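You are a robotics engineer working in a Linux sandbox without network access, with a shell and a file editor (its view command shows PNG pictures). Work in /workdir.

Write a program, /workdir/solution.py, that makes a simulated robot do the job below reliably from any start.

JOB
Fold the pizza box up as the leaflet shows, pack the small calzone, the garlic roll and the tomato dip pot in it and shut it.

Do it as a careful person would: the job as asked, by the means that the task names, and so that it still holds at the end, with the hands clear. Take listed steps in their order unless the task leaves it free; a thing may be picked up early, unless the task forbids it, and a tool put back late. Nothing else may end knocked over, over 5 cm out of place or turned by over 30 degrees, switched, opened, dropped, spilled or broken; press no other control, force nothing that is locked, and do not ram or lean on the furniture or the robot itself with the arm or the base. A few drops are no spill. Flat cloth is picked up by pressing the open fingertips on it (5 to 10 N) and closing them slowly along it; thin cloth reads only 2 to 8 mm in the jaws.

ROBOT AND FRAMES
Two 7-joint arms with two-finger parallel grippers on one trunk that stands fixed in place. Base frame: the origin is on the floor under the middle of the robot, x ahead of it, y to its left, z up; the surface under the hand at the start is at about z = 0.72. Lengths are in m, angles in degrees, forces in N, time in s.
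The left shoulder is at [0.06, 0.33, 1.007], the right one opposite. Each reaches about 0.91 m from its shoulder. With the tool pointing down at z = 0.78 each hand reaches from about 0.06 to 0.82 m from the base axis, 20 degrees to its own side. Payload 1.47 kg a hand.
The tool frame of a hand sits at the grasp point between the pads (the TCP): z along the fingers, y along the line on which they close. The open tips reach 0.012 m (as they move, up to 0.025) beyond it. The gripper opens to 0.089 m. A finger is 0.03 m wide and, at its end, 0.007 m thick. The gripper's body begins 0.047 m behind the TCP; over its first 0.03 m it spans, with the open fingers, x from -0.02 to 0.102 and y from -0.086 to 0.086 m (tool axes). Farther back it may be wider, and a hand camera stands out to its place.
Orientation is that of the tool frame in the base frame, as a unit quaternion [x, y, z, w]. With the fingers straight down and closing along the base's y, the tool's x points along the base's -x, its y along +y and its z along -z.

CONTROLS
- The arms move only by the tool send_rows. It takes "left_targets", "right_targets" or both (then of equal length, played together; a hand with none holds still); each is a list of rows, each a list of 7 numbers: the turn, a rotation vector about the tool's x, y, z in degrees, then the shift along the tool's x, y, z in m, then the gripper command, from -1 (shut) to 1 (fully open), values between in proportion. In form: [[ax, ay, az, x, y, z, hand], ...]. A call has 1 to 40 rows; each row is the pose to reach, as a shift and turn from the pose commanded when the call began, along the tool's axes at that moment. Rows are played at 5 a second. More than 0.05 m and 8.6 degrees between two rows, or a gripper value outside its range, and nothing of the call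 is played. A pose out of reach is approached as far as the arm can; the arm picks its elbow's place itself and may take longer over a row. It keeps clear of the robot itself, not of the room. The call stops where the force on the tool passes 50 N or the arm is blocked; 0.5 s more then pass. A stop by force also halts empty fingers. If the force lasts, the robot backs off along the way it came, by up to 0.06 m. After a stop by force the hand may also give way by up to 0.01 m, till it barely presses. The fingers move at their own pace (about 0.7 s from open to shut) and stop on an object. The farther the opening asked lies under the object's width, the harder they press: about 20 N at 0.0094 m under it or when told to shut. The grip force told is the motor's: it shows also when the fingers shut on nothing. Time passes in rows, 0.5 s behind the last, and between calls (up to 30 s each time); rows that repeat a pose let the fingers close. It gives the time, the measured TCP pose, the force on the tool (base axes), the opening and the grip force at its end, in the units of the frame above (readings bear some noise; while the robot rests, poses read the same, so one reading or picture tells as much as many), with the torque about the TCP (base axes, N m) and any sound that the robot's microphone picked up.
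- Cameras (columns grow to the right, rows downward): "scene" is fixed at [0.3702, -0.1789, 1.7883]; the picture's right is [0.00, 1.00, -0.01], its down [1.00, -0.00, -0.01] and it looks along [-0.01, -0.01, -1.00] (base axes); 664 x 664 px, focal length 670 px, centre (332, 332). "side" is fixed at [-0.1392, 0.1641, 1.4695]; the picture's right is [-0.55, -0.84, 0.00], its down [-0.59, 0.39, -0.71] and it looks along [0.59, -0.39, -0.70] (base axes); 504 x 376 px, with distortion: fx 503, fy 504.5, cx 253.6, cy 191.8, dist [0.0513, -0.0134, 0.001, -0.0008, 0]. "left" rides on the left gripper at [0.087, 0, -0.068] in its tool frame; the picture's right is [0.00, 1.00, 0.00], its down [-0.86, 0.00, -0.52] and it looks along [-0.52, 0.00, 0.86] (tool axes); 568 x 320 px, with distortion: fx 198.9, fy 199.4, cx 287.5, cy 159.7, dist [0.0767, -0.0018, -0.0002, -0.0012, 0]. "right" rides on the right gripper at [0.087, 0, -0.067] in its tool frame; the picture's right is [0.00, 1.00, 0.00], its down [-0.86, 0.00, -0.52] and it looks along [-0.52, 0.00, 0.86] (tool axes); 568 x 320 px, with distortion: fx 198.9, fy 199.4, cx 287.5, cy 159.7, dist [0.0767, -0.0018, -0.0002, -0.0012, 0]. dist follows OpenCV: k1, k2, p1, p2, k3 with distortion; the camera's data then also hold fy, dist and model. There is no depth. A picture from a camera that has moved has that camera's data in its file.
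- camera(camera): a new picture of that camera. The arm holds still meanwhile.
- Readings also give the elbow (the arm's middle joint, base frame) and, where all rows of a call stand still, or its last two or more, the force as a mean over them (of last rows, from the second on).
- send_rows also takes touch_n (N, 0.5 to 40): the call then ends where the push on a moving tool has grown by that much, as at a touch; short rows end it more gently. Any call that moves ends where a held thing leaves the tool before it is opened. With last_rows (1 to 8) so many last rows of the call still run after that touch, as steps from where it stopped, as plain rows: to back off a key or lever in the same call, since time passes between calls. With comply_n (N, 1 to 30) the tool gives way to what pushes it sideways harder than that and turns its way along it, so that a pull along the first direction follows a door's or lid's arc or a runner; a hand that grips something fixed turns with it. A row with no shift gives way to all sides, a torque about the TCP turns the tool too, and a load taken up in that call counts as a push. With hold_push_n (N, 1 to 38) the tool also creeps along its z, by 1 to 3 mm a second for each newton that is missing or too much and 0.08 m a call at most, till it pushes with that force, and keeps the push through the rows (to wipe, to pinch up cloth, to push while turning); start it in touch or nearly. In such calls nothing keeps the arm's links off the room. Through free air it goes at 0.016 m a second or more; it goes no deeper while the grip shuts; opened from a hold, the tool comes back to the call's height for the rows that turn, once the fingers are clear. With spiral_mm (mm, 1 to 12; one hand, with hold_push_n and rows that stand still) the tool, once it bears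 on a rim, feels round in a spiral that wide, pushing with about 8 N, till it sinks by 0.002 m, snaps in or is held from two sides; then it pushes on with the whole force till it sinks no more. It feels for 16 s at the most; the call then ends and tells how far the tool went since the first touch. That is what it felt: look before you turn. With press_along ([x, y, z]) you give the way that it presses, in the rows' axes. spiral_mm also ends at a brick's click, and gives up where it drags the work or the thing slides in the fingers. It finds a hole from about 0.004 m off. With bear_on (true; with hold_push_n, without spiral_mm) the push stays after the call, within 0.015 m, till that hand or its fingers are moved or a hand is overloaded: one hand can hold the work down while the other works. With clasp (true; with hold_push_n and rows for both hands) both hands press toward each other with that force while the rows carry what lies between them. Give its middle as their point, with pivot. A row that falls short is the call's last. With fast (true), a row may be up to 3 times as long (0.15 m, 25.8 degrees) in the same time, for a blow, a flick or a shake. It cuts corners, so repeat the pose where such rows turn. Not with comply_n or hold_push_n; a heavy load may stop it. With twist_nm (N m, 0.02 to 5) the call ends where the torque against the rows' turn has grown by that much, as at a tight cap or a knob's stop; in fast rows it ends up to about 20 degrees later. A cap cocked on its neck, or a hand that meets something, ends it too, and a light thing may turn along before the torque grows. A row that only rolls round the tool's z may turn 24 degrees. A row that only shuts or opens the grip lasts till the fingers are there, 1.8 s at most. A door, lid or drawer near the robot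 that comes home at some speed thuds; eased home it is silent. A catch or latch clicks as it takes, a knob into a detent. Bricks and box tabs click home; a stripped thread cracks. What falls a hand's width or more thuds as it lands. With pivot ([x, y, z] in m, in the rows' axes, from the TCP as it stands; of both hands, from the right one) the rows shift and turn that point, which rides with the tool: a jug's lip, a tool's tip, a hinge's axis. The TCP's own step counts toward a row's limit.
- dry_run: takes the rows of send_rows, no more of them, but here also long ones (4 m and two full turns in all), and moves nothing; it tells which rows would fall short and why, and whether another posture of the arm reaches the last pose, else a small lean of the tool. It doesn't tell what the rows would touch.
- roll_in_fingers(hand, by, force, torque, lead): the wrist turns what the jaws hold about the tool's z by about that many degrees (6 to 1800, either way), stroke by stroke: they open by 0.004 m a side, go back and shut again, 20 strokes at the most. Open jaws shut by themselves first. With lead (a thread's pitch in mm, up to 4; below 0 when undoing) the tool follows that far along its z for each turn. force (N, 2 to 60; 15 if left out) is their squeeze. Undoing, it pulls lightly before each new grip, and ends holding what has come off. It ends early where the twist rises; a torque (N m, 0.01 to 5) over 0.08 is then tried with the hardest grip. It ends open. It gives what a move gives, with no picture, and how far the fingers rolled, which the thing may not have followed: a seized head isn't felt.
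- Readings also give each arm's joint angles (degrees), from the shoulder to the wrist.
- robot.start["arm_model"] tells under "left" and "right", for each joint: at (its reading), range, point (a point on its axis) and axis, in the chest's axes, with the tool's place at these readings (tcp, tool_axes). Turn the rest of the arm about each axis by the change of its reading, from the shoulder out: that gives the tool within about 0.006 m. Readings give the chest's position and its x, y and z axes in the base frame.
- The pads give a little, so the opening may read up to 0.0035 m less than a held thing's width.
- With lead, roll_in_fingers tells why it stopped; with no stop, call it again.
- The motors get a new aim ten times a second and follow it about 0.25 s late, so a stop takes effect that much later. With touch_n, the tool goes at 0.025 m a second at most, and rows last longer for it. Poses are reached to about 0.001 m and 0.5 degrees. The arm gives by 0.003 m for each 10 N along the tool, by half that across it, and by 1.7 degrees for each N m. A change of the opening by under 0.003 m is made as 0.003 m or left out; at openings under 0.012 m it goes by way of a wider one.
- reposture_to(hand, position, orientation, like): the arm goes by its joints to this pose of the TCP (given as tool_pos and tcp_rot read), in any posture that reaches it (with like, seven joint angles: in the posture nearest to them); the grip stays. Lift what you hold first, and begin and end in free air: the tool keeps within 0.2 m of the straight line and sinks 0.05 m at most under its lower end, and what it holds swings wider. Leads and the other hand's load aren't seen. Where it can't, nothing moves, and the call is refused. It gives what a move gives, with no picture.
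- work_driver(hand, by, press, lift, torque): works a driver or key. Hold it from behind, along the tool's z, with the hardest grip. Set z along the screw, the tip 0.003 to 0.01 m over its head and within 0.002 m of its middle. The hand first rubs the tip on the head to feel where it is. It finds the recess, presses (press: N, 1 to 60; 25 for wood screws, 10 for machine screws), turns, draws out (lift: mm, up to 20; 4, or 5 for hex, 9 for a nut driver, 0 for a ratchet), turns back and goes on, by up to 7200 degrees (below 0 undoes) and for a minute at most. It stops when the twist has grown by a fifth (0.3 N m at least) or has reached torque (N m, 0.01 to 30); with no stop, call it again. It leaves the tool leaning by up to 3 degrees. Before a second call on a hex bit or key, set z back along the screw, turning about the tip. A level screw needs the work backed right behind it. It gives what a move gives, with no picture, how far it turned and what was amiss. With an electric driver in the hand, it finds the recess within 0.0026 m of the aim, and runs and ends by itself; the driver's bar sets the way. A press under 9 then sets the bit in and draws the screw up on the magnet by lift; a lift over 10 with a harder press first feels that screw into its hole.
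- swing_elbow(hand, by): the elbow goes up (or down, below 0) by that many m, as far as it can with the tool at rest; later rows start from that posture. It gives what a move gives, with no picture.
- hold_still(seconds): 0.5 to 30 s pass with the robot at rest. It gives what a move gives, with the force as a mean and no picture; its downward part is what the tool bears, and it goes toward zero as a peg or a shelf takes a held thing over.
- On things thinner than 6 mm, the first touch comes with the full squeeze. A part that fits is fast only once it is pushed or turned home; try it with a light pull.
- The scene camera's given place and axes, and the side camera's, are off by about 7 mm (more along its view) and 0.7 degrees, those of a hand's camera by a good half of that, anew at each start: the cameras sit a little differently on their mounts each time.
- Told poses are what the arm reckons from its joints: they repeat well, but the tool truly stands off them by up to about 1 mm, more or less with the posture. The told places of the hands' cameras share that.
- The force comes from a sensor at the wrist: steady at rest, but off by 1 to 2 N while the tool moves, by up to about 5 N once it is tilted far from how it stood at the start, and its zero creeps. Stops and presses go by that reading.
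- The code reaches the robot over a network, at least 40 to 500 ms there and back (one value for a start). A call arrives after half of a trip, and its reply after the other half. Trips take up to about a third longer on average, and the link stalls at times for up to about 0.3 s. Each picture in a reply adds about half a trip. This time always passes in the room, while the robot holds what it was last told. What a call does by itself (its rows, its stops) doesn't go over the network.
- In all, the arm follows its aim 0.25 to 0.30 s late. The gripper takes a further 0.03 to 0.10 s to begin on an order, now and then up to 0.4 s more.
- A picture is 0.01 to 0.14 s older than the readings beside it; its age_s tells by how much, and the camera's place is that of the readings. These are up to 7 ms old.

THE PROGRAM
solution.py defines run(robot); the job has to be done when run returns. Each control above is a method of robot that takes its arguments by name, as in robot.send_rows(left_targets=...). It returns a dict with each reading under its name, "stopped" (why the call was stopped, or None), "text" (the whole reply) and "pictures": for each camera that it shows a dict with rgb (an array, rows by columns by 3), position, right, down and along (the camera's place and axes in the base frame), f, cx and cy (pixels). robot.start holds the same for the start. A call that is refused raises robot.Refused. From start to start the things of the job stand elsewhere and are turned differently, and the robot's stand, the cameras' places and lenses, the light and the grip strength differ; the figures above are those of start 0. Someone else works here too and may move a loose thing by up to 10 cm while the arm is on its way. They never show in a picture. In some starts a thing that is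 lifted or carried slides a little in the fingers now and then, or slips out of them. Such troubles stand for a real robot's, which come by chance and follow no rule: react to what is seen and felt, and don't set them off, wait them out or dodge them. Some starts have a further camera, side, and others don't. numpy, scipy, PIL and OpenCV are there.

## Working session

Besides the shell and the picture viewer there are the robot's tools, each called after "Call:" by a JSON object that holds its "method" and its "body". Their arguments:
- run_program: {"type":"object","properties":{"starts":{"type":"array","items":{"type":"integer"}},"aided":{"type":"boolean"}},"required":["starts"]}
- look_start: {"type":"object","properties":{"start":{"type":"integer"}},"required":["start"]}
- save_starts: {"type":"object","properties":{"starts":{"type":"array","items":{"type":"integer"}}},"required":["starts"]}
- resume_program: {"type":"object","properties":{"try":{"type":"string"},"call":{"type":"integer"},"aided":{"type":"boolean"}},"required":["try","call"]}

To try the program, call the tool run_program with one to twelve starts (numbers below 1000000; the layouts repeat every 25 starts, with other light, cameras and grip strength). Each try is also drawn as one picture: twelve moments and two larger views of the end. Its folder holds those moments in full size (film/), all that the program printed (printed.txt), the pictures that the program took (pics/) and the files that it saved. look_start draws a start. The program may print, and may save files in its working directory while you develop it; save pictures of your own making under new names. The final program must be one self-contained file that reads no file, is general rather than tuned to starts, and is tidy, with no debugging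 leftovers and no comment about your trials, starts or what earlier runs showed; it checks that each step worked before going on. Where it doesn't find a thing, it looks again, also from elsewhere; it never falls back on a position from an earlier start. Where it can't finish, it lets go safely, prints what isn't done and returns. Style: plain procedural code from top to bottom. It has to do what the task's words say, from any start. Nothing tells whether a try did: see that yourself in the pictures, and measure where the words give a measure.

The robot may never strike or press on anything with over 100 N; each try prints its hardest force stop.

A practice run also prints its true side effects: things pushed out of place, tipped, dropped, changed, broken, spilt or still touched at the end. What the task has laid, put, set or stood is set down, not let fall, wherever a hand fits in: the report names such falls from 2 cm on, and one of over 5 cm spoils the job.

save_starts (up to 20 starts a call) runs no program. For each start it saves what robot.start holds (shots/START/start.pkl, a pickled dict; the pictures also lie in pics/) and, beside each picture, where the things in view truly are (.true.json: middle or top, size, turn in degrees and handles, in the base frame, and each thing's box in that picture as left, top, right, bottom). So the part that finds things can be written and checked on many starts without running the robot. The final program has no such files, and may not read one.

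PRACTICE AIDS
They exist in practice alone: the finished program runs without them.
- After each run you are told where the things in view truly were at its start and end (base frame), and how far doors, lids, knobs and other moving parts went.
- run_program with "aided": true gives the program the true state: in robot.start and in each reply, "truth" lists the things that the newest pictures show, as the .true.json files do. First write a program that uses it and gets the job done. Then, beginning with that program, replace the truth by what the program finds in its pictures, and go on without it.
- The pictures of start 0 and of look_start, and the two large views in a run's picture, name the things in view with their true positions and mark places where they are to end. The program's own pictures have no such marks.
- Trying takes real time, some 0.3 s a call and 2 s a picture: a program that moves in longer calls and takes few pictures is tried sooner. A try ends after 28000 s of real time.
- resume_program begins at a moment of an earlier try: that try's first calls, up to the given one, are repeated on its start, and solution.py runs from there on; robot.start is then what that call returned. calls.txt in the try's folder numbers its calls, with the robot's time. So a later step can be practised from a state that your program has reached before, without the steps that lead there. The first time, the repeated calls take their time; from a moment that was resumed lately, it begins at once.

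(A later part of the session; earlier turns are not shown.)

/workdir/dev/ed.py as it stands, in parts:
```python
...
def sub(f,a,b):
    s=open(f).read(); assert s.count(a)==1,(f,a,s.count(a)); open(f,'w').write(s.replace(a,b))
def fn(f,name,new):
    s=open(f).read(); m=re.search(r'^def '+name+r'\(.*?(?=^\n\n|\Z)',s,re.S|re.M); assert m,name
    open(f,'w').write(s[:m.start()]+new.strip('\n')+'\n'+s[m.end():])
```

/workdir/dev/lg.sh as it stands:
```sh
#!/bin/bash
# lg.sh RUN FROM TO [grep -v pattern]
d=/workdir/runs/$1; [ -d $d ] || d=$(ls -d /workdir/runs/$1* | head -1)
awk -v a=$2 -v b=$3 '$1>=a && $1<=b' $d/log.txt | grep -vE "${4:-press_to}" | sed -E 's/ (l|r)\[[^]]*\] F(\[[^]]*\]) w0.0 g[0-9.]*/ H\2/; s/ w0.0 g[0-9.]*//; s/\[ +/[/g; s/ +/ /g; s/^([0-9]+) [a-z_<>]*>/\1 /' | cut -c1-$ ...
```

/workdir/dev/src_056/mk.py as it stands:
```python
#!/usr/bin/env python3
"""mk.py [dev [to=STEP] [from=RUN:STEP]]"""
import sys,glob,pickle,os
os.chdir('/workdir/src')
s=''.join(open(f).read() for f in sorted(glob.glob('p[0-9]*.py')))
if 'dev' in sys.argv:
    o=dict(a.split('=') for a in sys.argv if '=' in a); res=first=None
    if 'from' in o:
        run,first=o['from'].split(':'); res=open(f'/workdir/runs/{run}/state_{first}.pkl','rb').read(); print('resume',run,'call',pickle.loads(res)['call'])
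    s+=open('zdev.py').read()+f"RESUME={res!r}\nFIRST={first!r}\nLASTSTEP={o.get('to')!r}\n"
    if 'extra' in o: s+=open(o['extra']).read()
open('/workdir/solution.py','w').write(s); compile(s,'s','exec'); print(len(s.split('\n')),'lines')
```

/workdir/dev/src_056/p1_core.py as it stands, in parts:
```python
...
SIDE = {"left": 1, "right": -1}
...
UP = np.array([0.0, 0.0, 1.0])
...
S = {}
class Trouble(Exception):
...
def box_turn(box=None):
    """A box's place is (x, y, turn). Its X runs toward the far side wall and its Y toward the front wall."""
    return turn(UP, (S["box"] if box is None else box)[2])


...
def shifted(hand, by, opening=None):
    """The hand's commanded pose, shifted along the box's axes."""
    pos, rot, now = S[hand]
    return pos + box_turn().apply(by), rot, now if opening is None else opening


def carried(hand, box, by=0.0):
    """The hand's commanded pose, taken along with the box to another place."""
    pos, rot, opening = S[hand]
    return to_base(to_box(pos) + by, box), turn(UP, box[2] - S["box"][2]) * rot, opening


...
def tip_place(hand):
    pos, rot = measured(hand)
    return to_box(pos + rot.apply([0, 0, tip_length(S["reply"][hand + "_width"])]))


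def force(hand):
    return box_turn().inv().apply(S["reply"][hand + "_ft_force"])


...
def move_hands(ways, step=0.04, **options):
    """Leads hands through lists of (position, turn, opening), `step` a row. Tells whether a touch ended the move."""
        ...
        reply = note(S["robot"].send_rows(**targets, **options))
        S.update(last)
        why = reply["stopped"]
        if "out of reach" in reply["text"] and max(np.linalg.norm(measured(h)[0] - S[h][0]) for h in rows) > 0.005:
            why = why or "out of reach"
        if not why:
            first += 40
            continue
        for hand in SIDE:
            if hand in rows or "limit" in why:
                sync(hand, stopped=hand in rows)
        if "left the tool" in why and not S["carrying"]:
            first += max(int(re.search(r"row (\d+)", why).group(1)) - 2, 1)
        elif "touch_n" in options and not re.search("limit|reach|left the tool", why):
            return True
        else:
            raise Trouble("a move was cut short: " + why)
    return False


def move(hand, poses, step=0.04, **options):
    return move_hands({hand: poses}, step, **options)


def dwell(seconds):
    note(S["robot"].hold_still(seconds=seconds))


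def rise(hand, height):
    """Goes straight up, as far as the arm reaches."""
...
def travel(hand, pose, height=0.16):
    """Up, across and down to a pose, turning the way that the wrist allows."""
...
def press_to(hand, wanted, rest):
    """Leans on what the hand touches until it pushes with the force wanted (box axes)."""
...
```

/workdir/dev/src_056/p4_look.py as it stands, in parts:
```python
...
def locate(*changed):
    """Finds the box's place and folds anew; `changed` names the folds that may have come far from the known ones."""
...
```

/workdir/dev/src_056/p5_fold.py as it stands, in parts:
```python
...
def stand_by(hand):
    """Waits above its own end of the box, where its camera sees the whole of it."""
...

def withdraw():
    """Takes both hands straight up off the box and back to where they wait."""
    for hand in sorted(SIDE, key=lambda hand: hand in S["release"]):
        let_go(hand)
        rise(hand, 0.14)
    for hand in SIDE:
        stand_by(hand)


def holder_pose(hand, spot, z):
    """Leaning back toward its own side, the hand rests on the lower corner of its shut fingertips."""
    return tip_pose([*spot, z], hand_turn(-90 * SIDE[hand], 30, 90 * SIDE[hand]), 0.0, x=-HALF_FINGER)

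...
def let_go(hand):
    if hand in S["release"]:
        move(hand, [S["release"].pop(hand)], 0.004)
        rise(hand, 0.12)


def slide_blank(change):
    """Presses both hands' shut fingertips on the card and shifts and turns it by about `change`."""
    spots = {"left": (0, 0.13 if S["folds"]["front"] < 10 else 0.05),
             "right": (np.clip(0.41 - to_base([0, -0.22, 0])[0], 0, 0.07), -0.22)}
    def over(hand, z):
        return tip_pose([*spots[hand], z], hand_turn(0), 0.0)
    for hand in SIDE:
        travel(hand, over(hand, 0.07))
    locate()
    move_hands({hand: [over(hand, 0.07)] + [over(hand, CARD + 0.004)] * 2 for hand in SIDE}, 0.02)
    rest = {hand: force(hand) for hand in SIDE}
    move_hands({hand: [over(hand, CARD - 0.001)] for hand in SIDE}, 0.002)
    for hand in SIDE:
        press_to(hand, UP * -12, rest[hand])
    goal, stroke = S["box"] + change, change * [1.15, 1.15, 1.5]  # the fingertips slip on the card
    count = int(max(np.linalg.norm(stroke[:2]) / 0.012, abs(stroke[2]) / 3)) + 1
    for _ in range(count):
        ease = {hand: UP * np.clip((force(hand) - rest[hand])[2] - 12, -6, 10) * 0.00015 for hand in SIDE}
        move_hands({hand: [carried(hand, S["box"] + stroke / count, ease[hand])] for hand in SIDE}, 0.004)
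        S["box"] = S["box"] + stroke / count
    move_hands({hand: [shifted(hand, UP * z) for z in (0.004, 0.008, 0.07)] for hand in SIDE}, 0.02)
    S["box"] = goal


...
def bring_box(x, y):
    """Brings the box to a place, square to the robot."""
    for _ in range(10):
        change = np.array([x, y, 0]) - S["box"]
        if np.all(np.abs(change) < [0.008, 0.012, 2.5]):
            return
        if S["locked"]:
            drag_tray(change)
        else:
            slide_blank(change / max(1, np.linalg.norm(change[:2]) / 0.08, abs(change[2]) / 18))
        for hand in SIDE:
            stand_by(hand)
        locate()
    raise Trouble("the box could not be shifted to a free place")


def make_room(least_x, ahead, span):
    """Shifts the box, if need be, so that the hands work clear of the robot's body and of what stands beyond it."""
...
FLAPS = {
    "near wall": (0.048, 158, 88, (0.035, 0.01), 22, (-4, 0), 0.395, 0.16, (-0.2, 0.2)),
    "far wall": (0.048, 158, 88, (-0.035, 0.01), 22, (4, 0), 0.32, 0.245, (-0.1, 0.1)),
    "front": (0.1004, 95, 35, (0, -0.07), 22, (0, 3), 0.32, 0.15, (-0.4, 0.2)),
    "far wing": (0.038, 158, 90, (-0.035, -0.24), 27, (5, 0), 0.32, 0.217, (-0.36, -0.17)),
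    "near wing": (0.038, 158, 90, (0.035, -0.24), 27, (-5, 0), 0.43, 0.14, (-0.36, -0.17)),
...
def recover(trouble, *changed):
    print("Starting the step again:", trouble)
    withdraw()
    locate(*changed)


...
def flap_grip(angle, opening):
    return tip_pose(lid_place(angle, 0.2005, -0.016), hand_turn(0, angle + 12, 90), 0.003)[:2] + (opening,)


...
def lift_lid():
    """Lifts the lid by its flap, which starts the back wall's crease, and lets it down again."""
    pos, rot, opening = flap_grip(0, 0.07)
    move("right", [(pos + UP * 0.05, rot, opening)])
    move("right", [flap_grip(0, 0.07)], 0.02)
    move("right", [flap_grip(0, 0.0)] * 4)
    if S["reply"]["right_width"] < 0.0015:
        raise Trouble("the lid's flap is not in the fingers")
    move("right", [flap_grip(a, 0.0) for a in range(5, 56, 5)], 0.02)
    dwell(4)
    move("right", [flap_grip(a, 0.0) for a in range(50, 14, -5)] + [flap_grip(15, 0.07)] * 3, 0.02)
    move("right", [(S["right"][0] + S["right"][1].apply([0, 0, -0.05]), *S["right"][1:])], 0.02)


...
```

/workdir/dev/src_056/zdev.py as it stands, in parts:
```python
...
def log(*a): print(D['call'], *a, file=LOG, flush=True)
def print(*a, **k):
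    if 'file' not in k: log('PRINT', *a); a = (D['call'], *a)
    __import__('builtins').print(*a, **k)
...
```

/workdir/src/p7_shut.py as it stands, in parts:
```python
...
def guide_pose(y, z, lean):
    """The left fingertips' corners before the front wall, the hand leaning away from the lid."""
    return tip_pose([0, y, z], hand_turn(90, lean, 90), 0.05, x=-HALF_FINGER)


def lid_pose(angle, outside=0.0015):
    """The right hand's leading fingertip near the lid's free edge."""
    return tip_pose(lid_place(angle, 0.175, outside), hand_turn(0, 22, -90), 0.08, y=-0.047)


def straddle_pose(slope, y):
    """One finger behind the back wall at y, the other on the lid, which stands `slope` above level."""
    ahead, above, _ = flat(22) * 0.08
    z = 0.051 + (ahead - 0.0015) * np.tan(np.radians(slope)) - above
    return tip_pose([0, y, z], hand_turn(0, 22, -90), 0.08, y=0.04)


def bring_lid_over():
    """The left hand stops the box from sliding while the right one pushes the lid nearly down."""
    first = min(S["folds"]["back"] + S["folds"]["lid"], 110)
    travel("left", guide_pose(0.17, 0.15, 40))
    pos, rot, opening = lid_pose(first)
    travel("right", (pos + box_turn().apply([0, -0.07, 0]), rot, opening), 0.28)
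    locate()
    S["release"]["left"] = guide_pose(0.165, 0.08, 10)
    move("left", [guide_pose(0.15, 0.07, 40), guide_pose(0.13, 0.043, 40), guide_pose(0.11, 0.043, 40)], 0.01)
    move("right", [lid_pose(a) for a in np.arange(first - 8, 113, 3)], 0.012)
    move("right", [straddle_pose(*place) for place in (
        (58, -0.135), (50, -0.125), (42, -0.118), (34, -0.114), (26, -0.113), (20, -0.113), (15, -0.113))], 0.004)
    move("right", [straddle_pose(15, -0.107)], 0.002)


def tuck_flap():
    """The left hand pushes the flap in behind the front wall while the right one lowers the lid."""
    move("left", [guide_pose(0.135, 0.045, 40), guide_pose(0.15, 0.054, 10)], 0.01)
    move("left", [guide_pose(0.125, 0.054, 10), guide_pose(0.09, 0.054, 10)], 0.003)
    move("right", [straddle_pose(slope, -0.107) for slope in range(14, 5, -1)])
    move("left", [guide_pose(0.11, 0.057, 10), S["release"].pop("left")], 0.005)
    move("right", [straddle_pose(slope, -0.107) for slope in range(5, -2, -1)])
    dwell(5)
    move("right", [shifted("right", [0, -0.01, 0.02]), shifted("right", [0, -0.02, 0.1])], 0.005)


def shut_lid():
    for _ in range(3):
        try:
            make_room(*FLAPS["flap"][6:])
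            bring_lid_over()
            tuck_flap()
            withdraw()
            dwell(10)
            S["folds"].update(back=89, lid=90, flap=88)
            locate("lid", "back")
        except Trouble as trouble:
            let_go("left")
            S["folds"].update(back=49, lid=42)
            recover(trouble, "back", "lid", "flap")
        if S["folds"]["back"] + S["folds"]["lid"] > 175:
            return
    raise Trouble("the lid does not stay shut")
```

```bash
cd /workdir; cat > dev/slides.py <<'E'
import re,sys,glob
for d in sorted(glob.glob('/workdir/runs/'+sys.argv[1])):
    try: L=open(d+'/log.txt').read().split('\n')
    except: continue
    last=None; s=[]; out=[]
    for l in L:
        if 'slide_blank' in l.split(' ')[1:2][0:1].__str__() and 'press_to' not in l and '>slide_blank' in l: s.append(l)
        m=re.match(r'\d+ +(LOCATE|SURVEY) \[([^\]]*)\]',l)
        if m:
            b=[float(x) for x in m.group(2).split()]
            if s:
                F=re.findall(r'F\[([^\]]*)\]',s[-2]); F=[[float(x) for x in f.split()] for f in F]
                out.append(f"{l.split()[0]} {last} d=({(b[0]-last[0])*1000:.0f},{(b[1]-last[1])*1000:.0f},{b[2]-last[2]:.1f}) n={len(s)-3} mu="+' '.join(f'{(f[0]**2+f[1]**2)**.5/f[2]:.2f}' for f in F)); s=[]
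            last=b
    if out: print('==',d.split('/')[-1]); print('\n'.join(out))
E
python3 dev/slides.py '05[2-9]*'
```

```text
== 052_start0
38 [0.405, -0.229, -14.377] d=(1,-8,13.9) n=1 mu=0.36 0.46
== 054_start1
40 [0.38, -0.163, 34.619] d=(16,-9,-13.8) n=1 mu=0.49 0.50
67 [0.397, -0.172, 20.765] d=(15,-7,-14.0) n=1 mu=0.46 0.48
93 [0.413, -0.179, 6.798] d=(3,-1,-4.5) n=1 mu=0.49 0.32
== 054_start12
39 [0.559, -0.192, -19.024] d=(-44,-27,12.7) n=1 mu=0.44 0.31
60 [0.515, -0.219, -6.394] d=(-21,-10,3.6) n=1 mu=0.42 0.34
83 [0.494, -0.229, -2.838] d=(-11,0,1.5) n=1 mu=0.46 0.17
== 054_start5
39 [0.378, -0.134, 18.501] d=(20,4,-14.1) n=1 mu=0.43 0.52
63 [0.398, -0.13, 4.386] d=(4,1,-3.1) n=1 mu=0.52 0.39
135 [0.402, -0.13, 2.072] d=(-52,0,-0.2) n=1 mu=0.40 0.37
289 [0.348, -0.132, 1.887] d=(50,0,-2.1) n=0 mu=0.30 0.36
== 054_start7
39 [0.402, -0.209, -16.799] d=(-1,-21,16.6) n=1 mu=0.44 0.40
114 [0.405, -0.231, 0.228] d=(-43,0,0.7) n=1 mu=0.49 0.20
137 [0.362, -0.231, 0.937] d=(-8,1,-0.5) n=1 mu=0.44 0.51
289 [0.354, -0.23, 0.52] d=(45,-1,-0.6) n=1 mu=0.43 0.46
== 054_start9
38 [0.332, -0.115, 1.96] d=(69,-16,-2.4) n=1 mu=0.40 0.45
113 [0.408, -0.131, -0.57] d=(-39,1,1.3) n=1 mu=0.42 0.49
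186 [0.367, -0.13, 0.615] d=(-9,0,0.0) n=1 mu=0.39 0.45
294 [0.358, -0.13, 0.672] d=(41,-2,-0.8) n=1 mu=0.40 0.36
== 055_start5
300 [0.348, -0.131, 1.92] d=(78,0,-2.6) n=8 mu=0.40 0.41
356 [0.426, -0.13, -0.658] d=(-21,1,1.0) n=3 mu=0.55 0.36
== 058_start10
50 [0.458, -0.19, -27.569] d=(-16,5,17.9) n=10 mu=0.45 0.50
78 [0.442, -0.185, -9.628] d=(-7,4,7.2) n=5 mu=0.54 0.40
104 [0.435, -0.181, -2.41] d=(-2,1,0.5) n=2 mu=0.53 0.35
128 [0.434, -0.18, -1.889] d=(-2,1,0.3) n=1 mu=0.58 0.36
== 058_start2
46 [0.329, -0.141, -3.873] d=(75,-33,3.6) n=8 mu=0.38 0.49
264 [0.401, -0.175, 0.752] d=(20,-1,-0.6) n=3 mu=0.52 0.34
== 058_start3
43 [0.469, -0.197, -6.86] d=(-3,-1,0.8) n=4 mu=0.51 0.43
71 [0.467, -0.198, -5.99] d=(-3,0,0.6) n=4 mu=0.50 0.47
95 [0.464, -0.198, -5.349] d=(-2,0,0.7) n=3 mu=0.50 0.35
121 [0.462, -0.198, -4.631] d=(-3,0,0.5) n=3 mu=0.52 0.33
147 [0.459, -0.198, -4.099] d=(-2,0,0.5) n=3 mu=0.47 0.35
171 [0.457, -0.198, -3.577] d=(-2,0,0.3) n=2 mu=0.46 0.33
196 [0.455, -0.198, -3.204] d=(-2,0,0.3) n=2 mu=0.49 0.34
221 [0.453, -0.198, -2.868] d=(-1,0,0.3) n=2 mu=0.53 0.35
247 [0.452, -0.198, -2.508] d=(-2,0,0.2) n=2 mu=0.54 0.36
273 [0.45, -0.198, -2.246] d=(-2,0,0.3) n=2 mu=0.53 0.34
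== 058_start4
45 [0.474, -0.187, -3.085] d=(-28,-39,3.4) n=6 mu=0.48 0.39
== 058_start5
49 [0.378, -0.134, 18.56] d=(16,4,-13.6) n=10 mu=0.50 0.32
78 [0.394, -0.13, 4.907] d=(5,1,-3.9) n=3 mu=0.53 0.35
157 [0.4, -0.13, 1.914] d=(-52,-1,0.2) n=6 mu=0.30 0.29
324 [0.345, -0.131, 2.323] d=(80,0,-3.1) n=8 mu=0.50 0.31
== 058_start6
45 [0.343, -0.137, 2.902] d=(68,6,-3.6) n=7 mu=0.50 0.36
258 [0.413, -0.133, -0.265] d=(8,2,0.2) n=1 mu=0.33 0.51
== 058_start8
43 [0.418, -0.244, -4.07] d=(21,46,4.7) n=6 mu=0.33 0.53
== 058_start9
48 [0.332, -0.115, 1.947] d=(73,-16,-2.6) n=7 mu=0.49 0.33
124 [0.406, -0.132, 0.003] d=(-39,1,1.1) n=5 mu=0.42 0.39
198 [0.366, -0.131, 0.846] d=(-8,1,-0.4) n=1 mu=0.22 0.48
315 [0.359, -0.13, 0.431] d=(66,-1,-1.1) n=7 mu=0.43 0.39
```

```bash
cd /workdir; python3 - <<'E'
s=open('dev/slides.py').read()
s=s.replace("""for f in F)); s=[]""","""for f in F)+f' sum={((F[0][0]+F[1][0])**2+(F[0][1]+F[1][1])**2)**.5/(F[0][2]+F[1][2]):.2f}'); s=[]""")
open('dev/slides.py','w').write(s)
E
python3 dev/slides.py '05[2-9]*' | awk '/==/{print} /d=\((-?[3-9][0-9]|[-0-9]+,-?[3-9][0-9])/{print}'
```

```text
== 052_start0
== 054_start1
== 054_start12
39 [0.559, -0.192, -19.024] d=(-44,-27,12.7) n=1 mu=0.44 0.31 sum=0.27
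== 054_start5
135 [0.402, -0.13, 2.072] d=(-52,0,-0.2) n=1 mu=0.40 0.37 sum=0.38
289 [0.348, -0.132, 1.887] d=(50,0,-2.1) n=0 mu=0.30 0.36 sum=0.31
== 054_start7
114 [0.405, -0.231, 0.228] d=(-43,0,0.7) n=1 mu=0.49 0.20 sum=0.32
289 [0.354, -0.23, 0.52] d=(45,-1,-0.6) n=1 mu=0.43 0.46 sum=0.44
== 054_start9
38 [0.332, -0.115, 1.96] d=(69,-16,-2.4) n=1 mu=0.40 0.45 sum=0.43
113 [0.408, -0.131, -0.57] d=(-39,1,1.3) n=1 mu=0.42 0.49 sum=0.45
294 [0.358, -0.13, 0.672] d=(41,-2,-0.8) n=1 mu=0.40 0.36 sum=0.37
== 055_start5
300 [0.348, -0.131, 1.92] d=(78,0,-2.6) n=8 mu=0.40 0.41 sum=0.41
== 058_start10
== 058_start2
46 [0.329, -0.141, -3.873] d=(75,-33,3.6) n=8 mu=0.38 0.49 sum=0.44
== 058_start3
== 058_start4
45 [0.474, -0.187, -3.085] d=(-28,-39,3.4) n=6 mu=0.48 0.39 sum=0.42
== 058_start5
157 [0.4, -0.13, 1.914] d=(-52,-1,0.2) n=6 mu=0.30 0.29 sum=0.29
324 [0.345, -0.131, 2.323] d=(80,0,-3.1) n=8 mu=0.50 0.31 sum=0.40
== 058_start6
45 [0.343, -0.137, 2.902] d=(68,6,-3.6) n=7 mu=0.50 0.36 sum=0.44
== 058_start8
43 [0.418, -0.244, -4.07] d=(21,46,4.7) n=6 mu=0.33 0.53 sum=0.40
== 058_start9
48 [0.332, -0.115, 1.947] d=(73,-16,-2.6) n=7 mu=0.49 0.33 sum=0.41
124 [0.406, -0.132, 0.003] d=(-39,1,1.1) n=5 mu=0.42 0.39 sum=0.40
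315 [0.359, -0.13, 0.431] d=(66,-1,-1.1) n=7 mu=0.43 0.39 sum=0.41
```

```bash
cd /workdir; for s in 3 4 5 6 8; do echo "== $s"; grep -E "bring_lid_over|tuck_flap" runs/058_start$s/log.txt | grep -v travel | sed -E 's/ +/ /g; s/^([0-9]+) [a-z_<>]*>/\1 /' | cut -c1-190; done
```

```text
== 3
975 bring_lid_over l*[ -0.5 120.6 33.1] F[ 0.5 -0.3 0.2] w49.6 
976 bring_lid_over r*[ 1.2 -84.7 192.9] F[-0.1 -0.9 0.5] w79.7 lid=22
977 bring_lid_over r*[ 0.7 -75.8 53.8] F[-0.8 0.5 2. ] w80.3 g1.2 back=90 lid=75 fbe=90 nbe=90
978 bring_lid_over r*[ 0.9 -69.9 53.4] F[-0.8 -0.5 1.5] w80.0 g0.6 lid=76
979 tuck_flap l*[ -0.5 164.6 51.1] F[ 1.1 -0.5 0. ] w49.6 
980 tuck_flap l*[ -0.5 105.7 51.2] F[0.1 4.3 0.4] w49.9 r[ 1.3 -71.1 56.6] F[-2.4 -2.7 6.4] w82.2 g4.3 back=87 flap=98
981 tuck_flap r*[ 1.9 -71.2 46.7] F[-2.2 -3.3 9.5] w82.8 g5.8 lid=84 flap=104
982 tuck_flap l*[ -0.2 179.5 76.6] F[ 1. -0.5 -0.1] w49.6 r[ 1.5 -71. 43.9] F[ 0. -1.7 4.4] w80.9 g1.8 lid=86 flap=90
983 tuck_flap r*[ 1.2 -70.5 40.1] F[-0.2 -0.9 2.8] w80.9 g1.8 lid=89 flap=89
984 tuck_flap r*[ -0.2 -69.8 35.3] F[-0.9 0.2 2.9] w80.3 g1.1 lid=92 flap=87
985 tuck_flap 
986 tuck_flap r*[ -0.1 -90. 134.9] F[-0.6 0.3 0.3] w80.0 
== 4
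729 bring_lid_over l*[ 0.6 121.7 33.4] F[0.7 0.4 0.1] w49.7 
730 bring_lid_over r*[ -0.4 -85. 194.4] F[ 0.6 -1.2 0.9] w79.9 lid=21
731 bring_lid_over r*[ -0.3 -75.8 56.3] F[ 0.6 -0.2 3.1] w80.9 g0.9 back=90 lid=72 fbe=90 nbe=90
732 bring_lid_over r*[ -0.1 -70.3 56.3] F[ 0.6 -1. 2.3] w80.4 lid=73
733 tuck_flap l*[ 0.3 164.7 51.4] F[0.8 0.3 0.4] w49.7 
734 tuck_flap l*[ 0.3 106.3 50.9] F[ 1.4 4.1 -0.8] w49.7 r[ 0.1 -71.4 59.3] F[-1.4 -2.8 7.9] w82.8 g5.0 back=85 lid=75 flap=92
735 tuck_flap r*[ 1.4 -70.5 50.1] F[-1.7 -2. 11.2] w83.5 g6.3 lid=80 flap=101
736 tuck_flap l*[ -0.3 180.1 77.1] F[ 0.8 -0.2 0.4] w49.7 r[ 1.2 -70.7 47. ] F[ 0.4 -1.8 7. ] w82.1 g3.3 back=86 lid=83 flap=87
737 tuck_flap r*[ 1.8 -69.3 44.9] F[-3.1 0.6 17.6] w85.9 g10.8 
738 tuck_flap r[ 2.3 -69.4 44.9] F[-2.1 0.4 17.2] w85.9 g11.0 
739 tuck_flap r*[ 1.4 -76.9 48.1] F[ 0.1 -1.2 2.6] w79.9 g0.6 
740 tuck_flap r*[ -0.2 -89.2 134.4] F[ 0.3 -0.2 0.9] w79.7 
755 bring_lid_over l*[ -0.2 122.3 33.9] F[0.6 0.4 0.6] w49.7 
756 bring_lid_over r*[ 0.4 -89.3 194.8] F[ 0.4 -0.3 0.7] w79.9 
757 bring_lid_over r*[ 0.2 -76.5 54.9] F[ 0.7 -0.3 0.7] w79.9 
758 bring_lid_over r*[ 0.3 -70.7 54.9] F[ 0.3 -0.7 1. ] w80.4 g1.2 
759 tuck_flap l*[ 0.5 165.3 51.9] F[ 1. -0. 0.1] w49.7 
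760 tuck_flap l*[ -0.2 106.1 51.9] F[1.2 3. 1. ] w49.9 g1.1 flap=101
761 tuck_flap r*[ 0.6 -70.8 47. ] F[-1.6 -2.3 7. ] w82.1 g3.1 lid=84
762 tuck_flap l*[ -0.2 180.8 77.4] F[1. 0.2 0.4] w49.7 lid=85 flap=90
763 tuck_flap r*[ 0.6 -70.3 36.3] F[1. 0.2 2.1] w80.9 g1.9 lid=92 flap=88
764 tuck_flap r*[ 0.5 -70.1 36.4] F[ 0.9 -1.7 3. ] w80.9 g1.3 
765 tuck_flap 
766 tuck_flap r*[ -0.2 -89.5 135.4] F[ 0.7 -0.2 0.5] w79.9 
== 5
874 bring_lid_over l*[ -0.1 120.6 33.4] F[-0.3 -0.4 0.6] w49.5 
875 bring_lid_over r*[ 1.3 -87.4 195.2] F[ 1. -2.6 1.4] w80.5 lid=20
876 bring_lid_over r*[ 0.9 -75.3 55.6] F[ 1. -1.4 3.2] w80.9 g1.2 back=90 lid=73 fbe=90 nbe=90
877 bring_lid_over r*[ 0.8 -69.1 56.1] F[ 1.2 -2.7 2.5] w80.5 g0.4 lid=74
878 tuck_flap l*[ 0.1 163.9 51.8] F[-0. -0.2 0.5] w49.5 
879 tuck_flap l*[ 0.1 105.2 51.5] F[ 0.9 2.9 -0.8] w49.5 r[ 1.4 -70.2 59.5] F[-1.7 -4.5 7.9] w82.5 g4.1 back=88 flap=97
880 tuck_flap r*[ 2.7 -70.6 49.2] F[-0.2 -5.3 10.1] w82.8 g5.6 lid=81 flap=104
881 tuck_flap l*[ -0. 179.5 77.7] F[-0. -0.1 0.6] w49.5 r[ 2.3 -70.4 46.3] F[ 2. -4.2 5.9] w81.2 g2.6 lid=83 flap=92
882 tuck_flap r*[ 2. -70.2 40.7] F[ 1. -3.2 2.9] w79.5 g0.8 lid=88 flap=91
883 tuck_flap r*[ -0.1 -69.5 35.2] F[ 0.9 -2.4 3.5] w79.5 g1.2 lid=93 flap=87
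884 tuck_flap 
885 tuck_flap r*[ 0.3 -89.7 134.1] F[ 1.4 -2.1 1.3] w79.2 
== 6
821 bring_lid_over l*[ -0.1 121.1 32.9] F[-0.1 -0.6 0.8] w49.6 
822 bring_lid_over r*[ 1. -85.6 194.6] F[-0.4 0.9 -0.9] w79.6 lid=21
823 bring_lid_over r*[ 1.2 -76.2 55.4] F[-0.3 2.6 1.3] w80.2 g1.3 back=90 lid=73 fbe=90 nbe=90
824 bring_lid_over r*[ 0.9 -70. 55.4] F[-0.5 0.9 0.3] w79.9 
825 tuck_flap l*[ 0.1 164.3 50.7] F[-0.1 -0.2 0.2] w49.6 lid=74
826 tuck_flap l*[ 0.7 106.7 51.2] F[0.8 5.6 0.4] w49.6 r[ 1.2 -71.2 58.7] F[-2.8 -1.6 5.3] w81.9 g5.8 back=88 flap=94
827 tuck_flap l[ 0.4 106. 51.3] F[0.8 4.4 0.5] w49.6 r*[ 2.6 -69.9 50.9] F[-4.1 -1.3 11.8] w83.3 g7.9 back=90 lid=77 flap=104
828 tuck_flap l*[ -0.3 179.8 76.8] F[-0.1 -0.3 0.2] w49.6 r[ 2.9 -70.3 47.5] F[-0.8 -0.7 5.8] w81.6 g4.0 lid=79 flap=94
829 tuck_flap r*[ 1.3 -70.3 36.8] F[0.5 0.5 1.6] w80.2 g1.2 lid=90 flap=90
830 tuck_flap r*[ -0.4 -69.5 35.3] F[-0.9 1.3 0.6] w79.9 back=88 lid=92 flap=87
831 tuck_flap 
832 tuck_flap r*[ -0.6 -90. 134.8] F[-0.6 1.8 -0.9] w79.6 
== 8
812 bring_lid_over l*[ -0.4 121.4 33.2] F[0.4 0.5 0.1] w49.6 
813 bring_lid_over r*[ 0.6 -85.2 194.1] F[ 1.1 -1.6 0.7] w79.7 lid=21
814 bring_lid_over r*[ 0.5 -75.2 55.6] F[ 0.8 -0.4 2.1] w80.3 g1.2 back=90 lid=73 fbe=90 nbe=90
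815 bring_lid_over r*[ 0.8 -70. 55.4] F[ 0.6 -1.6 1.4] w80.0 g0.6 lid=74
816 tuck_flap l*[ -0.3 164.5 51.9] F[-0.1 -0.4 -0.2] w49.6 
817 tuck_flap l*[ -0.4 106.1 51.3] F[-0.4 5.6 0.4] w49.9 r[ 1.4 -70.9 58.4] F[-1.3 -4.3 7.2] w81.5 g6.4 back=86 lid=76 flap=93
818 tuck_flap r*[ 2. -70.7 47.7] F[-0. -3.1 8.4] w81.2 g5.0 lid=82 flap=103
819 tuck_flap l*[ -0.7 119.5 53.9] F[-0.2 -0.2 0.1] w49.6 lid=85 flap=90
820 tuck_flap l*[ 0. 179.9 77.7] F[-0.3 0. 0.1] w49.6 
821 tuck_flap r*[ 1.9 -70.6 36.9] F[ 0.8 -1.8 2.2] w79.7 g0.6 back=87 lid=92 flap=88
822 tuck_flap 
823 tuck_flap r*[ 2. -91.4 135.7] F[ 0.7 -0.5 0.2] w78.7 
```

```bash
cd /workdir/src; cat ../dev/ed.py; python3 - <<'E'
exec(open('/workdir/dev/ed.py').read())
sub('p1_core.py','''if hand in rows or "limit" in why:''','''if hand in rows or f"{hand} hand" in why or "limit" in why:''')
fn('p5_fold.py','withdraw','''def withdraw():
    """Opens fingers that pinch the card, takes both hands straight up off the box and back to where they wait."""
    for hand in SIDE:
        pos, rot, opening = S[hand]
        if opening < 0.02 and S["reply"][hand + "_width"] > 0.0015:
            move(hand, [(pos, rot, 0.04)] * 3 + [(pos + rot.apply([0, 0, -0.04]), rot, 0.04)], 0.02)
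    for hand in sorted(SIDE, key=lambda hand: hand in S["release"]):
        let_go(hand)
        rise(hand, 0.14)
    for hand in SIDE:
        stand_by(hand)
''')
sub('p5_fold.py','''    for hand in SIDE:
        press_to(hand, UP * -12, rest[hand])
    goal, stroke = S["box"] + change, change * [1.15, 1.15, 1.5]  # the fingertips slip on the card
''','''    goal, stroke = S["box"] + change, change * [1.15, 1.15, 1.4]  # the fingertips slip on the card
    ways = {hand: np.linalg.norm(carried(hand, S["box"] + stroke)[0] - S[hand][0]) for hand in SIDE}
    push = {hand: max(13 * ways[hand] / max(ways.values()), 4) for hand in SIDE}  # a resting hand only pins the card
    for hand in SIDE:
        press_to(hand, -UP * push[hand], rest[hand])
''')
sub('p5_fold.py','''(force(hand) - rest[hand])[2] - 12, -6, 10)''','''(force(hand) - rest[hand])[2] - push[hand], -6, 10)''')
sub('p5_fold.py','''    for _ in range(10):
        change = np.array([x, y, 0]) - S["box"]
        if np.all(np.abs(change) < [0.008, 0.012, 2.5]):''','''    for slack in [1] * 6 + [1.3, 1.6, 2, 2]:
        change = np.array([x, y, 0]) - S["box"]
        if np.all(np.abs(change) < np.multiply([0.008, 0.012, 2.5], slack)):''')
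sub('p5_fold.py','''    move("right", [flap_grip(0, 0.0)] * 4)
''','''    move("right", [flap_grip(0, opening) for opening in [*np.arange(0.064, 0, -0.006), 0.0, 0.0, 0.0]])
''')
fn('p7_shut.py','bring_lid_over','''def bring_lid_over():
    """The left hand stops the box from sliding while the right one pushes the lid nearly down."""
    first = min(S["folds"]["back"] + S["folds"]["lid"], 110)
    travel("left", guide_pose(0.17, 0.15, 40))
    pos, rot, opening = lid_pose(first)
    travel("right", (pos + box_turn().apply([0, -0.07, 0]), rot, opening), 0.28)
    locate()
    S["release"]["left"] = guide_pose(0.165, 0.08, 10)
    move("left", [guide_pose(0.15, 0.07, 40), guide_pose(0.13, 0.043, 40), guide_pose(0.11, 0.043, 40)], 0.01)
    move("right", [lid_pose(a) for a in np.arange(first - 8, 113, 3)], 0.012)
    if move("right", [straddle_pose(*place) for place in ((58, -0.135), (50, -0.125), (42, -0.118), (34, -0.114),
                                                          (26, -0.113), (15, -0.113))], 0.004, touch_n=15):
        raise Trouble("the lid jams")
    move("right", [straddle_pose(15, -0.107)], 0.002)
    move("left", [guide_pose(0.135, 0.045, 40), guide_pose(0.15, 0.054, 10)], 0.01)
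''')
fn('p7_shut.py','tuck_flap','''def tuck_flap():
    """The left hand pushes the flap in behind the front wall while the right one lowers the lid.
    Tells whether the flap is then seen to be inside."""
    move("right", [straddle_pose(15, -0.107)], 0.002)
    move("left", [guide_pose(0.15, 0.054, 10)], 0.01)
    move("left", [guide_pose(0.125, 0.054, 10), guide_pose(0.09, 0.054, 10)], 0.003)
    slopes_down = range(14, -1, -1)
    move_hands({"right": [straddle_pose(slope, -0.107) for slope in slopes_down],
                "left": [guide_pose(y, 0.054, 10) for y in np.interp(slopes_down, [1, 8], [0.094, 0.09])]})
    move("left", [guide_pose(0.11, 0.057, 10), S["release"]["left"]], 0.005)
    move("right", [straddle_pose(-1, -0.107)], 0.001)
    S["folds"].update(back=88, lid=91, flap=88)
    locate("flap")
    return S["folds"]["flap"] > 75 and tip_place("right")[2] < 0.042
''')
fn('p7_shut.py','shut_lid','''def shut_lid():
    """The step has worked when the flap has gone inside and the lid is seen to stay down with the hands away."""
    for _ in range(3):
        try:
            make_room(*FLAPS["flap"][6:])
            bring_lid_over()
            tucked = any(tuck_flap() for _ in range(4))
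            dwell(5)
            move("right", [shifted("right", [0, -0.01, 0.02]), shifted("right", [0, -0.02, 0.1])], 0.005)
            withdraw()
            dwell(10)
            locate("lid", "back")
            if tucked and S["folds"]["back"] + S["folds"]["lid"] > 175:
                return
        except Trouble as trouble:
            let_go("left")
            S["folds"].update(back=49, lid=42)
            recover(trouble, "back", "lid", "flap")
    raise Trouble("the lid does not stay shut")
''')
E
grep -n "set_down\|pick_up\|grip_gently\|hemmed" *.py; ./mk.py dev from=058_start10:shut_lid
```

```text
import re,os
os.chdir('/workdir/src')
def sub(f,a,b):
    s=open(f).read(); assert s.count(a)==1,(f,a,s.count(a)); open(f,'w').write(s.replace(a,b))
def fn(f,name,new):
    s=open(f).read(); m=re.search(r'^def '+name+r'\(.*?(?=^\n\n|\Z)',s,re.S|re.M); assert m,name
    open(f,'w').write(s[:m.start()]+new.strip('\n')+'\n'+s[m.end():])
resume 058_start10 call 825
1571 lines
```

Call:
{"method": "resume_program", "body": {"try": "058_start10", "call": 825, "aided": true}}

```text
start 10: the program ran to its end; ended at 1734 s after 200 calls; force stops 0; side effects: none; picture: runs/060_start10/film.png
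truly, at the start (base frame, m): pizza box middle [0.458, -0.191, 0.721], turned 152.0 degrees; small calzone middle [0.364, 0.143, 0.748], turned 107.0 degrees; pizza box inside top [0.457, -0.192, 0.723], turned 152.0 degrees; garlic roll middle [0.479, 0.177, 0.748], turned -73.0 degrees; tomato dip pot middle [0.557, 0.201, 0.748], turned 107.0 degrees; serving board middle [0.445, 0.167, 0.726], turned 107.0 degrees; pizza box right side middle [0.346, -0.133, 0.721], turned to 0.0 degrees (shut 90.0, open 0.0); pizza box right front ear middle [0.408, -0.016, 0.721], turned to -0.0 degrees (shut 90.0, open 0.0); pizza box back wall middle [0.397, -0.307, 0.721], turned to -0.0 degrees (shut 90.0, open 0.0); pizza box right back ear middle [0.286, -0.248, 0.721], turned to 0.0 degrees (shut 90.0, open 0.0); pizza box front wall middle [0.518, -0.075, 0.721], turned to -0.0 degrees (shut 90.0, open 0.0); pizza box left side middle [0.569, -0.249, 0.721], turned to 0.0 degrees (shut 90.0, open 0.0); pizza box inner wall middle [0.543, -0.027, 0.721], turned to 0.0 degrees (shut 90.0, open 0.0); folded red t-shirt middle [0.429, 0.442, 0.751], turned -89.0 degrees; pizza box wall top middle [0.531, -0.051, 0.721], turned to 0.0 degrees (shut 90.0, open 0.0); pizza box left back ear middle [0.509, -0.364, 0.721], turned to 0.0 degrees (shut 90.0, open 0.0)
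truly, at the end (base frame, m): pizza box middle [0.444, -0.039, 0.721], turned -179.0 degrees; small calzone middle [0.442, -0.081, 0.739], turned 91.0 degrees; pizza box inside top [0.444, -0.041, 0.723], turned -179.0 degrees; garlic roll middle [0.404, 0.001, 0.739], turned -28.0 degrees; pizza box wall top middle [0.442, 0.065, 0.77], turned to 87.2 degrees (shut 90.0, open 0.0); serving board middle [0.445, 0.168, 0.726], turned 107.0 degrees; pizza box front wall middle [0.442, 0.068, 0.746], turned to 89.5 degrees (shut 90.0, open 0.0); pizza box left front ear middle [0.515, 0.066, 0.746], turned to 89.6 degrees (shut 90.0, open 0.0); pizza box inner wall middle [0.442, 0.061, 0.746], turned to 93.3 degrees (shut 90.0, open 0.0); pizza box lid flap middle [0.442, 0.057, 0.743], turned to 83.9 degrees (shut 90.0, open 0.0); pizza box right front ear middle [0.37, 0.063, 0.746], turned to 89.6 degrees (shut 90.0, open 0.0); pizza box lid middle [0.444, -0.046, 0.766], turned to 94.3 degrees (shut 90.0, open 0.0); pizza box left side middle [0.546, -0.037, 0.746], turned to 89.8 degrees (shut 90.0, open 0.0); pizza box left lid wing middle [0.539, -0.042, 0.747], turned to 95.2 degrees (shut 90.0, open 0.0); folded red t-shirt middle [0.429, 0.442, 0.751], turned -89.0 degrees; pizza box right lid wing middle [0.35, -0.045, 0.747], turned to 98.0 degrees (shut 90.0, open 0.0)
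truly, parts that move: pizza box right side turns from 90 (shut) to 0 (open) degrees: 0 at the start, 0 to 158.7 on the way, 89.9 at the end; pizza box right front ear turns from 90 (shut) to 0 (open) degrees: -0 at the start, -71.9 to 150 on the way, 89.6 at the end; pizza box back wall turns from 90 (shut) to 0 (open) degrees: -0 at the start, -0.1 to 90.5 on the way, 87.5 at the end; pizza box right back ear turns from 90 (shut) to 0 (open) degrees: 0 at the start, -71.9 to 149.7 on the way, 89.4 at the end; pizza box front wall turns from 90 (shut) to 0 (open) degrees: -0 at the start, -0 to 90.6 on the way, 89.5 at the end; pizza box left side turns from 90 (shut) to 0 (open) degrees: 0 at the start, 0 to 158 on the way, 89.8 at the end; pizza box inner wall turns from 90 (shut) to 0 (open) degrees: 0 at the start, 0 to 109.4 on the way, 93.3 at the end; pizza box wall top turns from 90 (shut) to 0 (open) degrees: 0 at the start, 0 to 97.9 on the way, 87.2 at the end
1023 Stopped: the lid does not stay shut. Not done: shut the lid
```

```bash
cd /workdir; W=190 dev/lg.sh 060_start10 825 905 | cut -c1-220
```

```text
825 ===== shut_lid
826 travel l*[0.7 181.5 140.1] F[-0.2 0.3 0.4] w50.1 j[18 -3 -9 143 56 49 58] front=89 top=88 inner=92 back=34 lid=-1 flap=59 fw=90 ffe=90 fbe=89 fW=96 nw=90 nfe=90 nbe=88 nW=98
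827 travel r*[0.7 -411. 94.4] F[0.1 -0.5 -0.7] w80.0 j[6 10 -35 132 30 56 -49] 
830 LOCATE [0.438 -0.044 0.348] [0.74] err[-0.6 0.1 0.2] 0.6s
831 bring_lid_over l*[-0.3 121.2 33.1] F[-0.4 0.5 0.2] w50.1 
832 bring_lid_over r*[0.2 -88.9 196.2] F[0.4 -1. -0.1] w80.0 g0.4 lid=20
833 bring_lid_over r*[0.2 -77.1 56.5] F[-0.1 -0.3 0.9] w80.3 g1.3 back=90 lid=72 fbe=90 nbe=90
834 bring_lid_over r*[1. -71.6 56.4] F[0.8 -2.1 0.5] w80.0 lid=73
835 bring_lid_over l*[0.1 164.4 51.3] F[-0.5 0.3 0.8] w50.1 
836 tuck_flap r*[0.5 -71.7 56.4] F[-0.2 -1.2 0.4] w80.3 
837 tuck_flap l*[-0.1 164. 51.4] F[-0.5 0.3 0.5] w50.1 
838 tuck_flap l*[0. 105.8 51.1] F[-0.6 4.8 0.5] w50.1 r[1.2 -72.2 59.8] F[-1.5 -4.1 5.7] w81.6 g5.3 back=85 lid=75 flap=91
839 tuck_flap l*[-0.7 109.7 50.6] F[-0.4 3.2 0.1] w50.1 r*[2.9 -71.9 43.1] F[-2.4 -3.8 3.8] w80.9 g8.1 back=87 lid=85 flap=96
839 ! stopped in row 15 (right hand): the held thing left the tool; the commanded pose is now the measured one
840 tuck_flap l*[-0.6 109.9 50.3] F[-0.4 3.6 -1. ] w49.7 r*[3.5 -71.6 40.8] F[0.8 -5.4 10.2] w82.8 g8.0 lid=86 flap=93
841 tuck_flap l*[0.6 122.5 53.8] F[-0.4 0.6 0.5] w50.1 lid=91 flap=88
841 ! stopped in row 4 (right hand): the held thing left the tool; the commanded pose is now the measured one
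842 tuck_flap l*[0.4 179.9 77.2] F[-0.4 0.1 0.4] w50.1 
843 tuck_flap r*[0.1 -69.5 35.2] F[0.1 -1.8 0.9] w80.0 lid=93 flap=87
846 LOCATE [0.438 -0.039 0.553] [0.54, 0.58] err[0.1 1.2 0.3] flap:61/87 nbe:86/89 4.9s
847 tuck_flap r*[0.5 -70. 54.8] F[0.1 -1.3 -1.4] w79.2 
848 tuck_flap l*[0.4 165. 51.5] F[-0.4 0.3 0.4] w50.1 
849 tuck_flap l*[-0.1 104.6 51.8] F[-0.5 0.7 0.8] w50.1 
850 tuck_flap l*[0.1 108.4 51.4] F[-0.4 0.1 0.2] w50.1 r*[-0.1 -69.8 35.3] F[0.3 -0.6 -0.5] w79.2 
851 tuck_flap l*[0.7 175.7 76.6] F[-0.5 0.3 0.8] w50.1 
852 tuck_flap r*[-0. -70. 35.1] F[-0.6 -1.1 1.3] w79.6 g0.8 
855 LOCATE [0.437 -0.036 0.395] [0.56, 0.56] err[-0.3 0.3 0.1] flap:59/87 nbe:86/89 4.9s
856 tuck_flap r*[0.5 -70.1 55.1] F[0.2 -0.5 -1. ] w79.2 
857 tuck_flap l*[0.6 165. 51.5] F[-0.5 0. 0.6] w50.1 
858 tuck_flap l*[0.5 104.7 51.7] F[-0.4 0.3 1. ] w49.7 
859 tuck_flap l*[-0.4 108.8 51.4] F[-0.3 0.2 1. ] w50.1 r*[0.3 -70. 35.8] F[0.1 -0.5 -0.7] w79.2 
860 tuck_flap l*[0.9 172.4 77.4] F[-0.5 0. 0.6] w50.1 
861 tuck_flap r*[0.4 -70.3 34.6] F[-0.4 -1. 1.2] w79.2 g0.8 
864 LOCATE [0.438 -0.034 0.37 ] [0.53, 0.53] err[0.3 0.4 0.1] back:85/87 flap:59/86 nbe:86/89 5.5s
865 tuck_flap r*[0. -69.7 54.2] F[-0.1 -1.3 -1.2] w79.2 
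866 tuck_flap l*[0.7 164.7 51.2] F[-0.4 0.3 0.7] w50.1 
867 tuck_flap l*[0.5 104.5 51.7] F[-0.1 0.8 1.6] w50.1 
868 tuck_flap l*[0.3 108.5 51.3] F[-0.5 0.2 0.7] w50.1 r*[-0.1 -69.5 34.9] F[-0. -0.6 -0.4] w79.2 
869 tuck_flap l*[-0.1 170.6 77.3] F[-0.3 0. 0.8] w50.1 
870 tuck_flap r*[0.1 -69.7 34.4] F[0.1 -0.9 0.4] w79.2 
873 LOCATE [0.438 -0.032 0.429] [0.52, 0.52] err[-0.4 0.5 0.2] flap:59/86 nbe:86/89 4.7s
874 shut_lid 
875 shut_lid r*[-0.4 -92.6 133.8] F[-0. -0.5 -0.7] w79.2 back=88
876 let_go l*[0.1 167.6 77.3] F[-0.2 0.3 0.5] w50.1 
877 rise l*[0.4 168.4 97.5] F[-0.2 0. 0.5] w50.1 
878 rise l*[-0.2 168.4 117.7] F[-0.4 0.2 0.2] w50.1 
879 rise l*[-0.3 168.1 137.1] F[-0.3 0.3 0.6] w50.1 j[37 -5 -14 139 12 42 105] 
880 travel l*[40.8 219.5 200.7] F[-0.1 0. 0.7] j[35 -4 -16 125 -1 59 20] 
881 rise r*[-1.2 -92.9 264.9] F[-0. -0.7 -0.7] w79.2 j[26 -15 -7 131 22 59 8] 
882 travel r*[39.3 -379.5 260.7] F[-0. -0.2 -1. ] j[10 -10 -20 121 -4 68 -8] 
883 shut_lid 
886 LOCATE [0.438 -0.032 0.262] [0.79] err[-0.2 0.2 -0. ] back:85/88 lid:94/93 flap:55/86 2.2s
887 travel l*[0.1 181.7 140.1] F[-0.4 0. 0.8] w50.4 j[27 -4 -20 143 54 50 58] 
888 travel r*[0.9 -161.8 197.1] F[0.1 -0.5 -0.6] w80.0 j[21 -13 -11 139 24 52 -5] 
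891 LOCATE [0.438 -0.031 0.286] [0.82] err[-0.2 0.7 0. ] back:84/88 flap:55/86 nbe:86/89 0.7s
892 bring_lid_over l*[0.1 121.5 33.4] F[-0.3 0. 0.3] w50.4 
893 bring_lid_over r*[0.5 -89. 196.2] F[0.1 -0.6 -0.5] w80.0 
894 bring_lid_over r*[1.1 -76.1 55.1] F[-0.1 -0.5 -0.6] w80.0 
895 bring_lid_over r*[1. -70.6 55. ] F[-0.3 -1.4 -0.3] w80.0 g0.6 
896 bring_lid_over l*[-0.5 164.9 52.5] F[-0.6 0.1 0.6] w50.4 
897 tuck_flap r*[1.1 -70.5 55.1] F[-0. -0.7 -0.6] w80.0 g0.5 
898 tuck_flap l*[-0.7 165.2 52.1] F[-0.3 0.4 0.8] w50.4 
899 tuck_flap l*[-0.5 104.5 51.6] F[-0.4 -0.1 0.9] w50.4 
900 tuck_flap l*[-0.1 108.4 51.5] F[-0.1 0.1 0.7] w50.4 r*[1. -70.5 35.8] F[-0.1 -0.4 -0.5] w80.0 
901 tuck_flap l*[-0.5 180. 78. ] F[-0.4 0.2 0.7] w50.4 
902 tuck_flap r*[1. -70.4 34.9] F[-0. -0.4 -0.6] w80.0 
905 LOCATE [0.438 -0.03 0.542] [0.5, 0.5] err[-0.3 0.3 0.3] flap:59/86 nbe:86/89 5.7s
```

```bash
cd /workdir; cat dev/lv.py; python3 dev/lv.py 060_start10 846 after
```

```text
"""helpers: exec(open('dev/lv.py').read()); rec=load(run,call); vs=views(rec); sheet(vs)"""
import glob,pickle,sys
exec(''.join(open(f).read() for f in sorted(glob.glob('/workdir/src/p[0-9]*.py'))))
np.set_printoptions(precision=4,suppress=True,linewidth=200)
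def load(run,call,kind='L'): return pickle.load(open(glob.glob(f'/workdir/runs/{run}*/{kind}{call:04d}.pkl')[0],'rb'))
def view_of(sh):
    S['reply']=sh['reply']; p=dict(sh['pic']); p['rgb']=cv2.imdecode(p['rgb'],1); v=make_view(sh['name'],p); v['raw']=p['rgb']; return v
def views(rec,which='before',first=0,n=3):
    S.clear(); S.update(pickle.loads(pickle.dumps(rec[which]))); return [view_of(s) for s in rec['shots'][first:first+n]]
def draw(v,span=3,raw=False):
    im=(v['raw']*.45+v['rgb']*.55).astype(np.uint8); im=cv2.resize(im,None,fx=2,fy=2)
    if raw: return im
    fr=panel_frames(S['box'],S['folds']); ch,t,n,c=match_edges(v,fr,span)
    al=pixels(v,slopes(v,edge_points(fr,np.arange(len(EDGES[0])))))
    for p in al[::2]: cv2.circle(im,tuple(((p+.25)*2).astype(int)),1,(0,0,255),-1)
    for p in pixels(v,t): cv2.circle(im,tuple(((p+.25)*2).astype(int)),1,(255,255,0),-1)
    cv2.putText(im,f"{v['camera']} {len(ch)}/{c}",(5,25),0,.9,(255,0,255),2); return im
def sheet(vs,out='/workdir/dev/b.png',**k):
    ims=[draw(v,**k) for v in vs]; sc=[i for i,v in zip(ims,vs) if v['camera']=='scene']; hs=[cv2.resize(i,(710,400),interpolation=cv2.INTER_AREA) for i,v in zip(ims,vs) if v['camera']!='scene']
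    cols=[]
    if sc:
        v=[v for v in vs if v['camera']=='scene'][0]; c=(pixels(v,slopes(v,to_base([0,-.08,0])))*2).astype(int); x0=np.clip(c[0]-330,0,1328-660); y0=np.clip(c[1]-400,0,1328-800); cols.append(sc[0][y0:y0+800,x0:x0+660])
    hs+= [np.zeros((400,710,3),np.uint8)]*(len(hs)%2); cols+=[np.vstack(hs[i:i+2]) for i in range(0,len(hs),2)]
    cv2.imwrite(out,np.hstack(cols)[...,::-1])
if __name__=='__main__' and len(sys.argv)>2 and sys.argv[0].endswith('lv.py'):
    rec=load(sys.argv[1],int(sys.argv[2])); vs=views(rec,sys.argv[3] if len(sys.argv)>3 else 'after'); print({k:round(float(a)) for k,a in S['folds'].items()},S['box']); sheet(vs)
{'base': 0, 'front': 90, 'top': 87, 'inner': 92, 'back': 87, 'lid': 91, 'flap': 61, 'far wall': 90, 'far front ear': 90, 'far back ear': 89, 'far tab': 0, 'far wing': 96, 'near wall': 92, 'near front ear': 90, 'near back ear': 86, 'near tab': 0, 'near wing': 100} [ 0.4377 -0.0389  0.5529]
```

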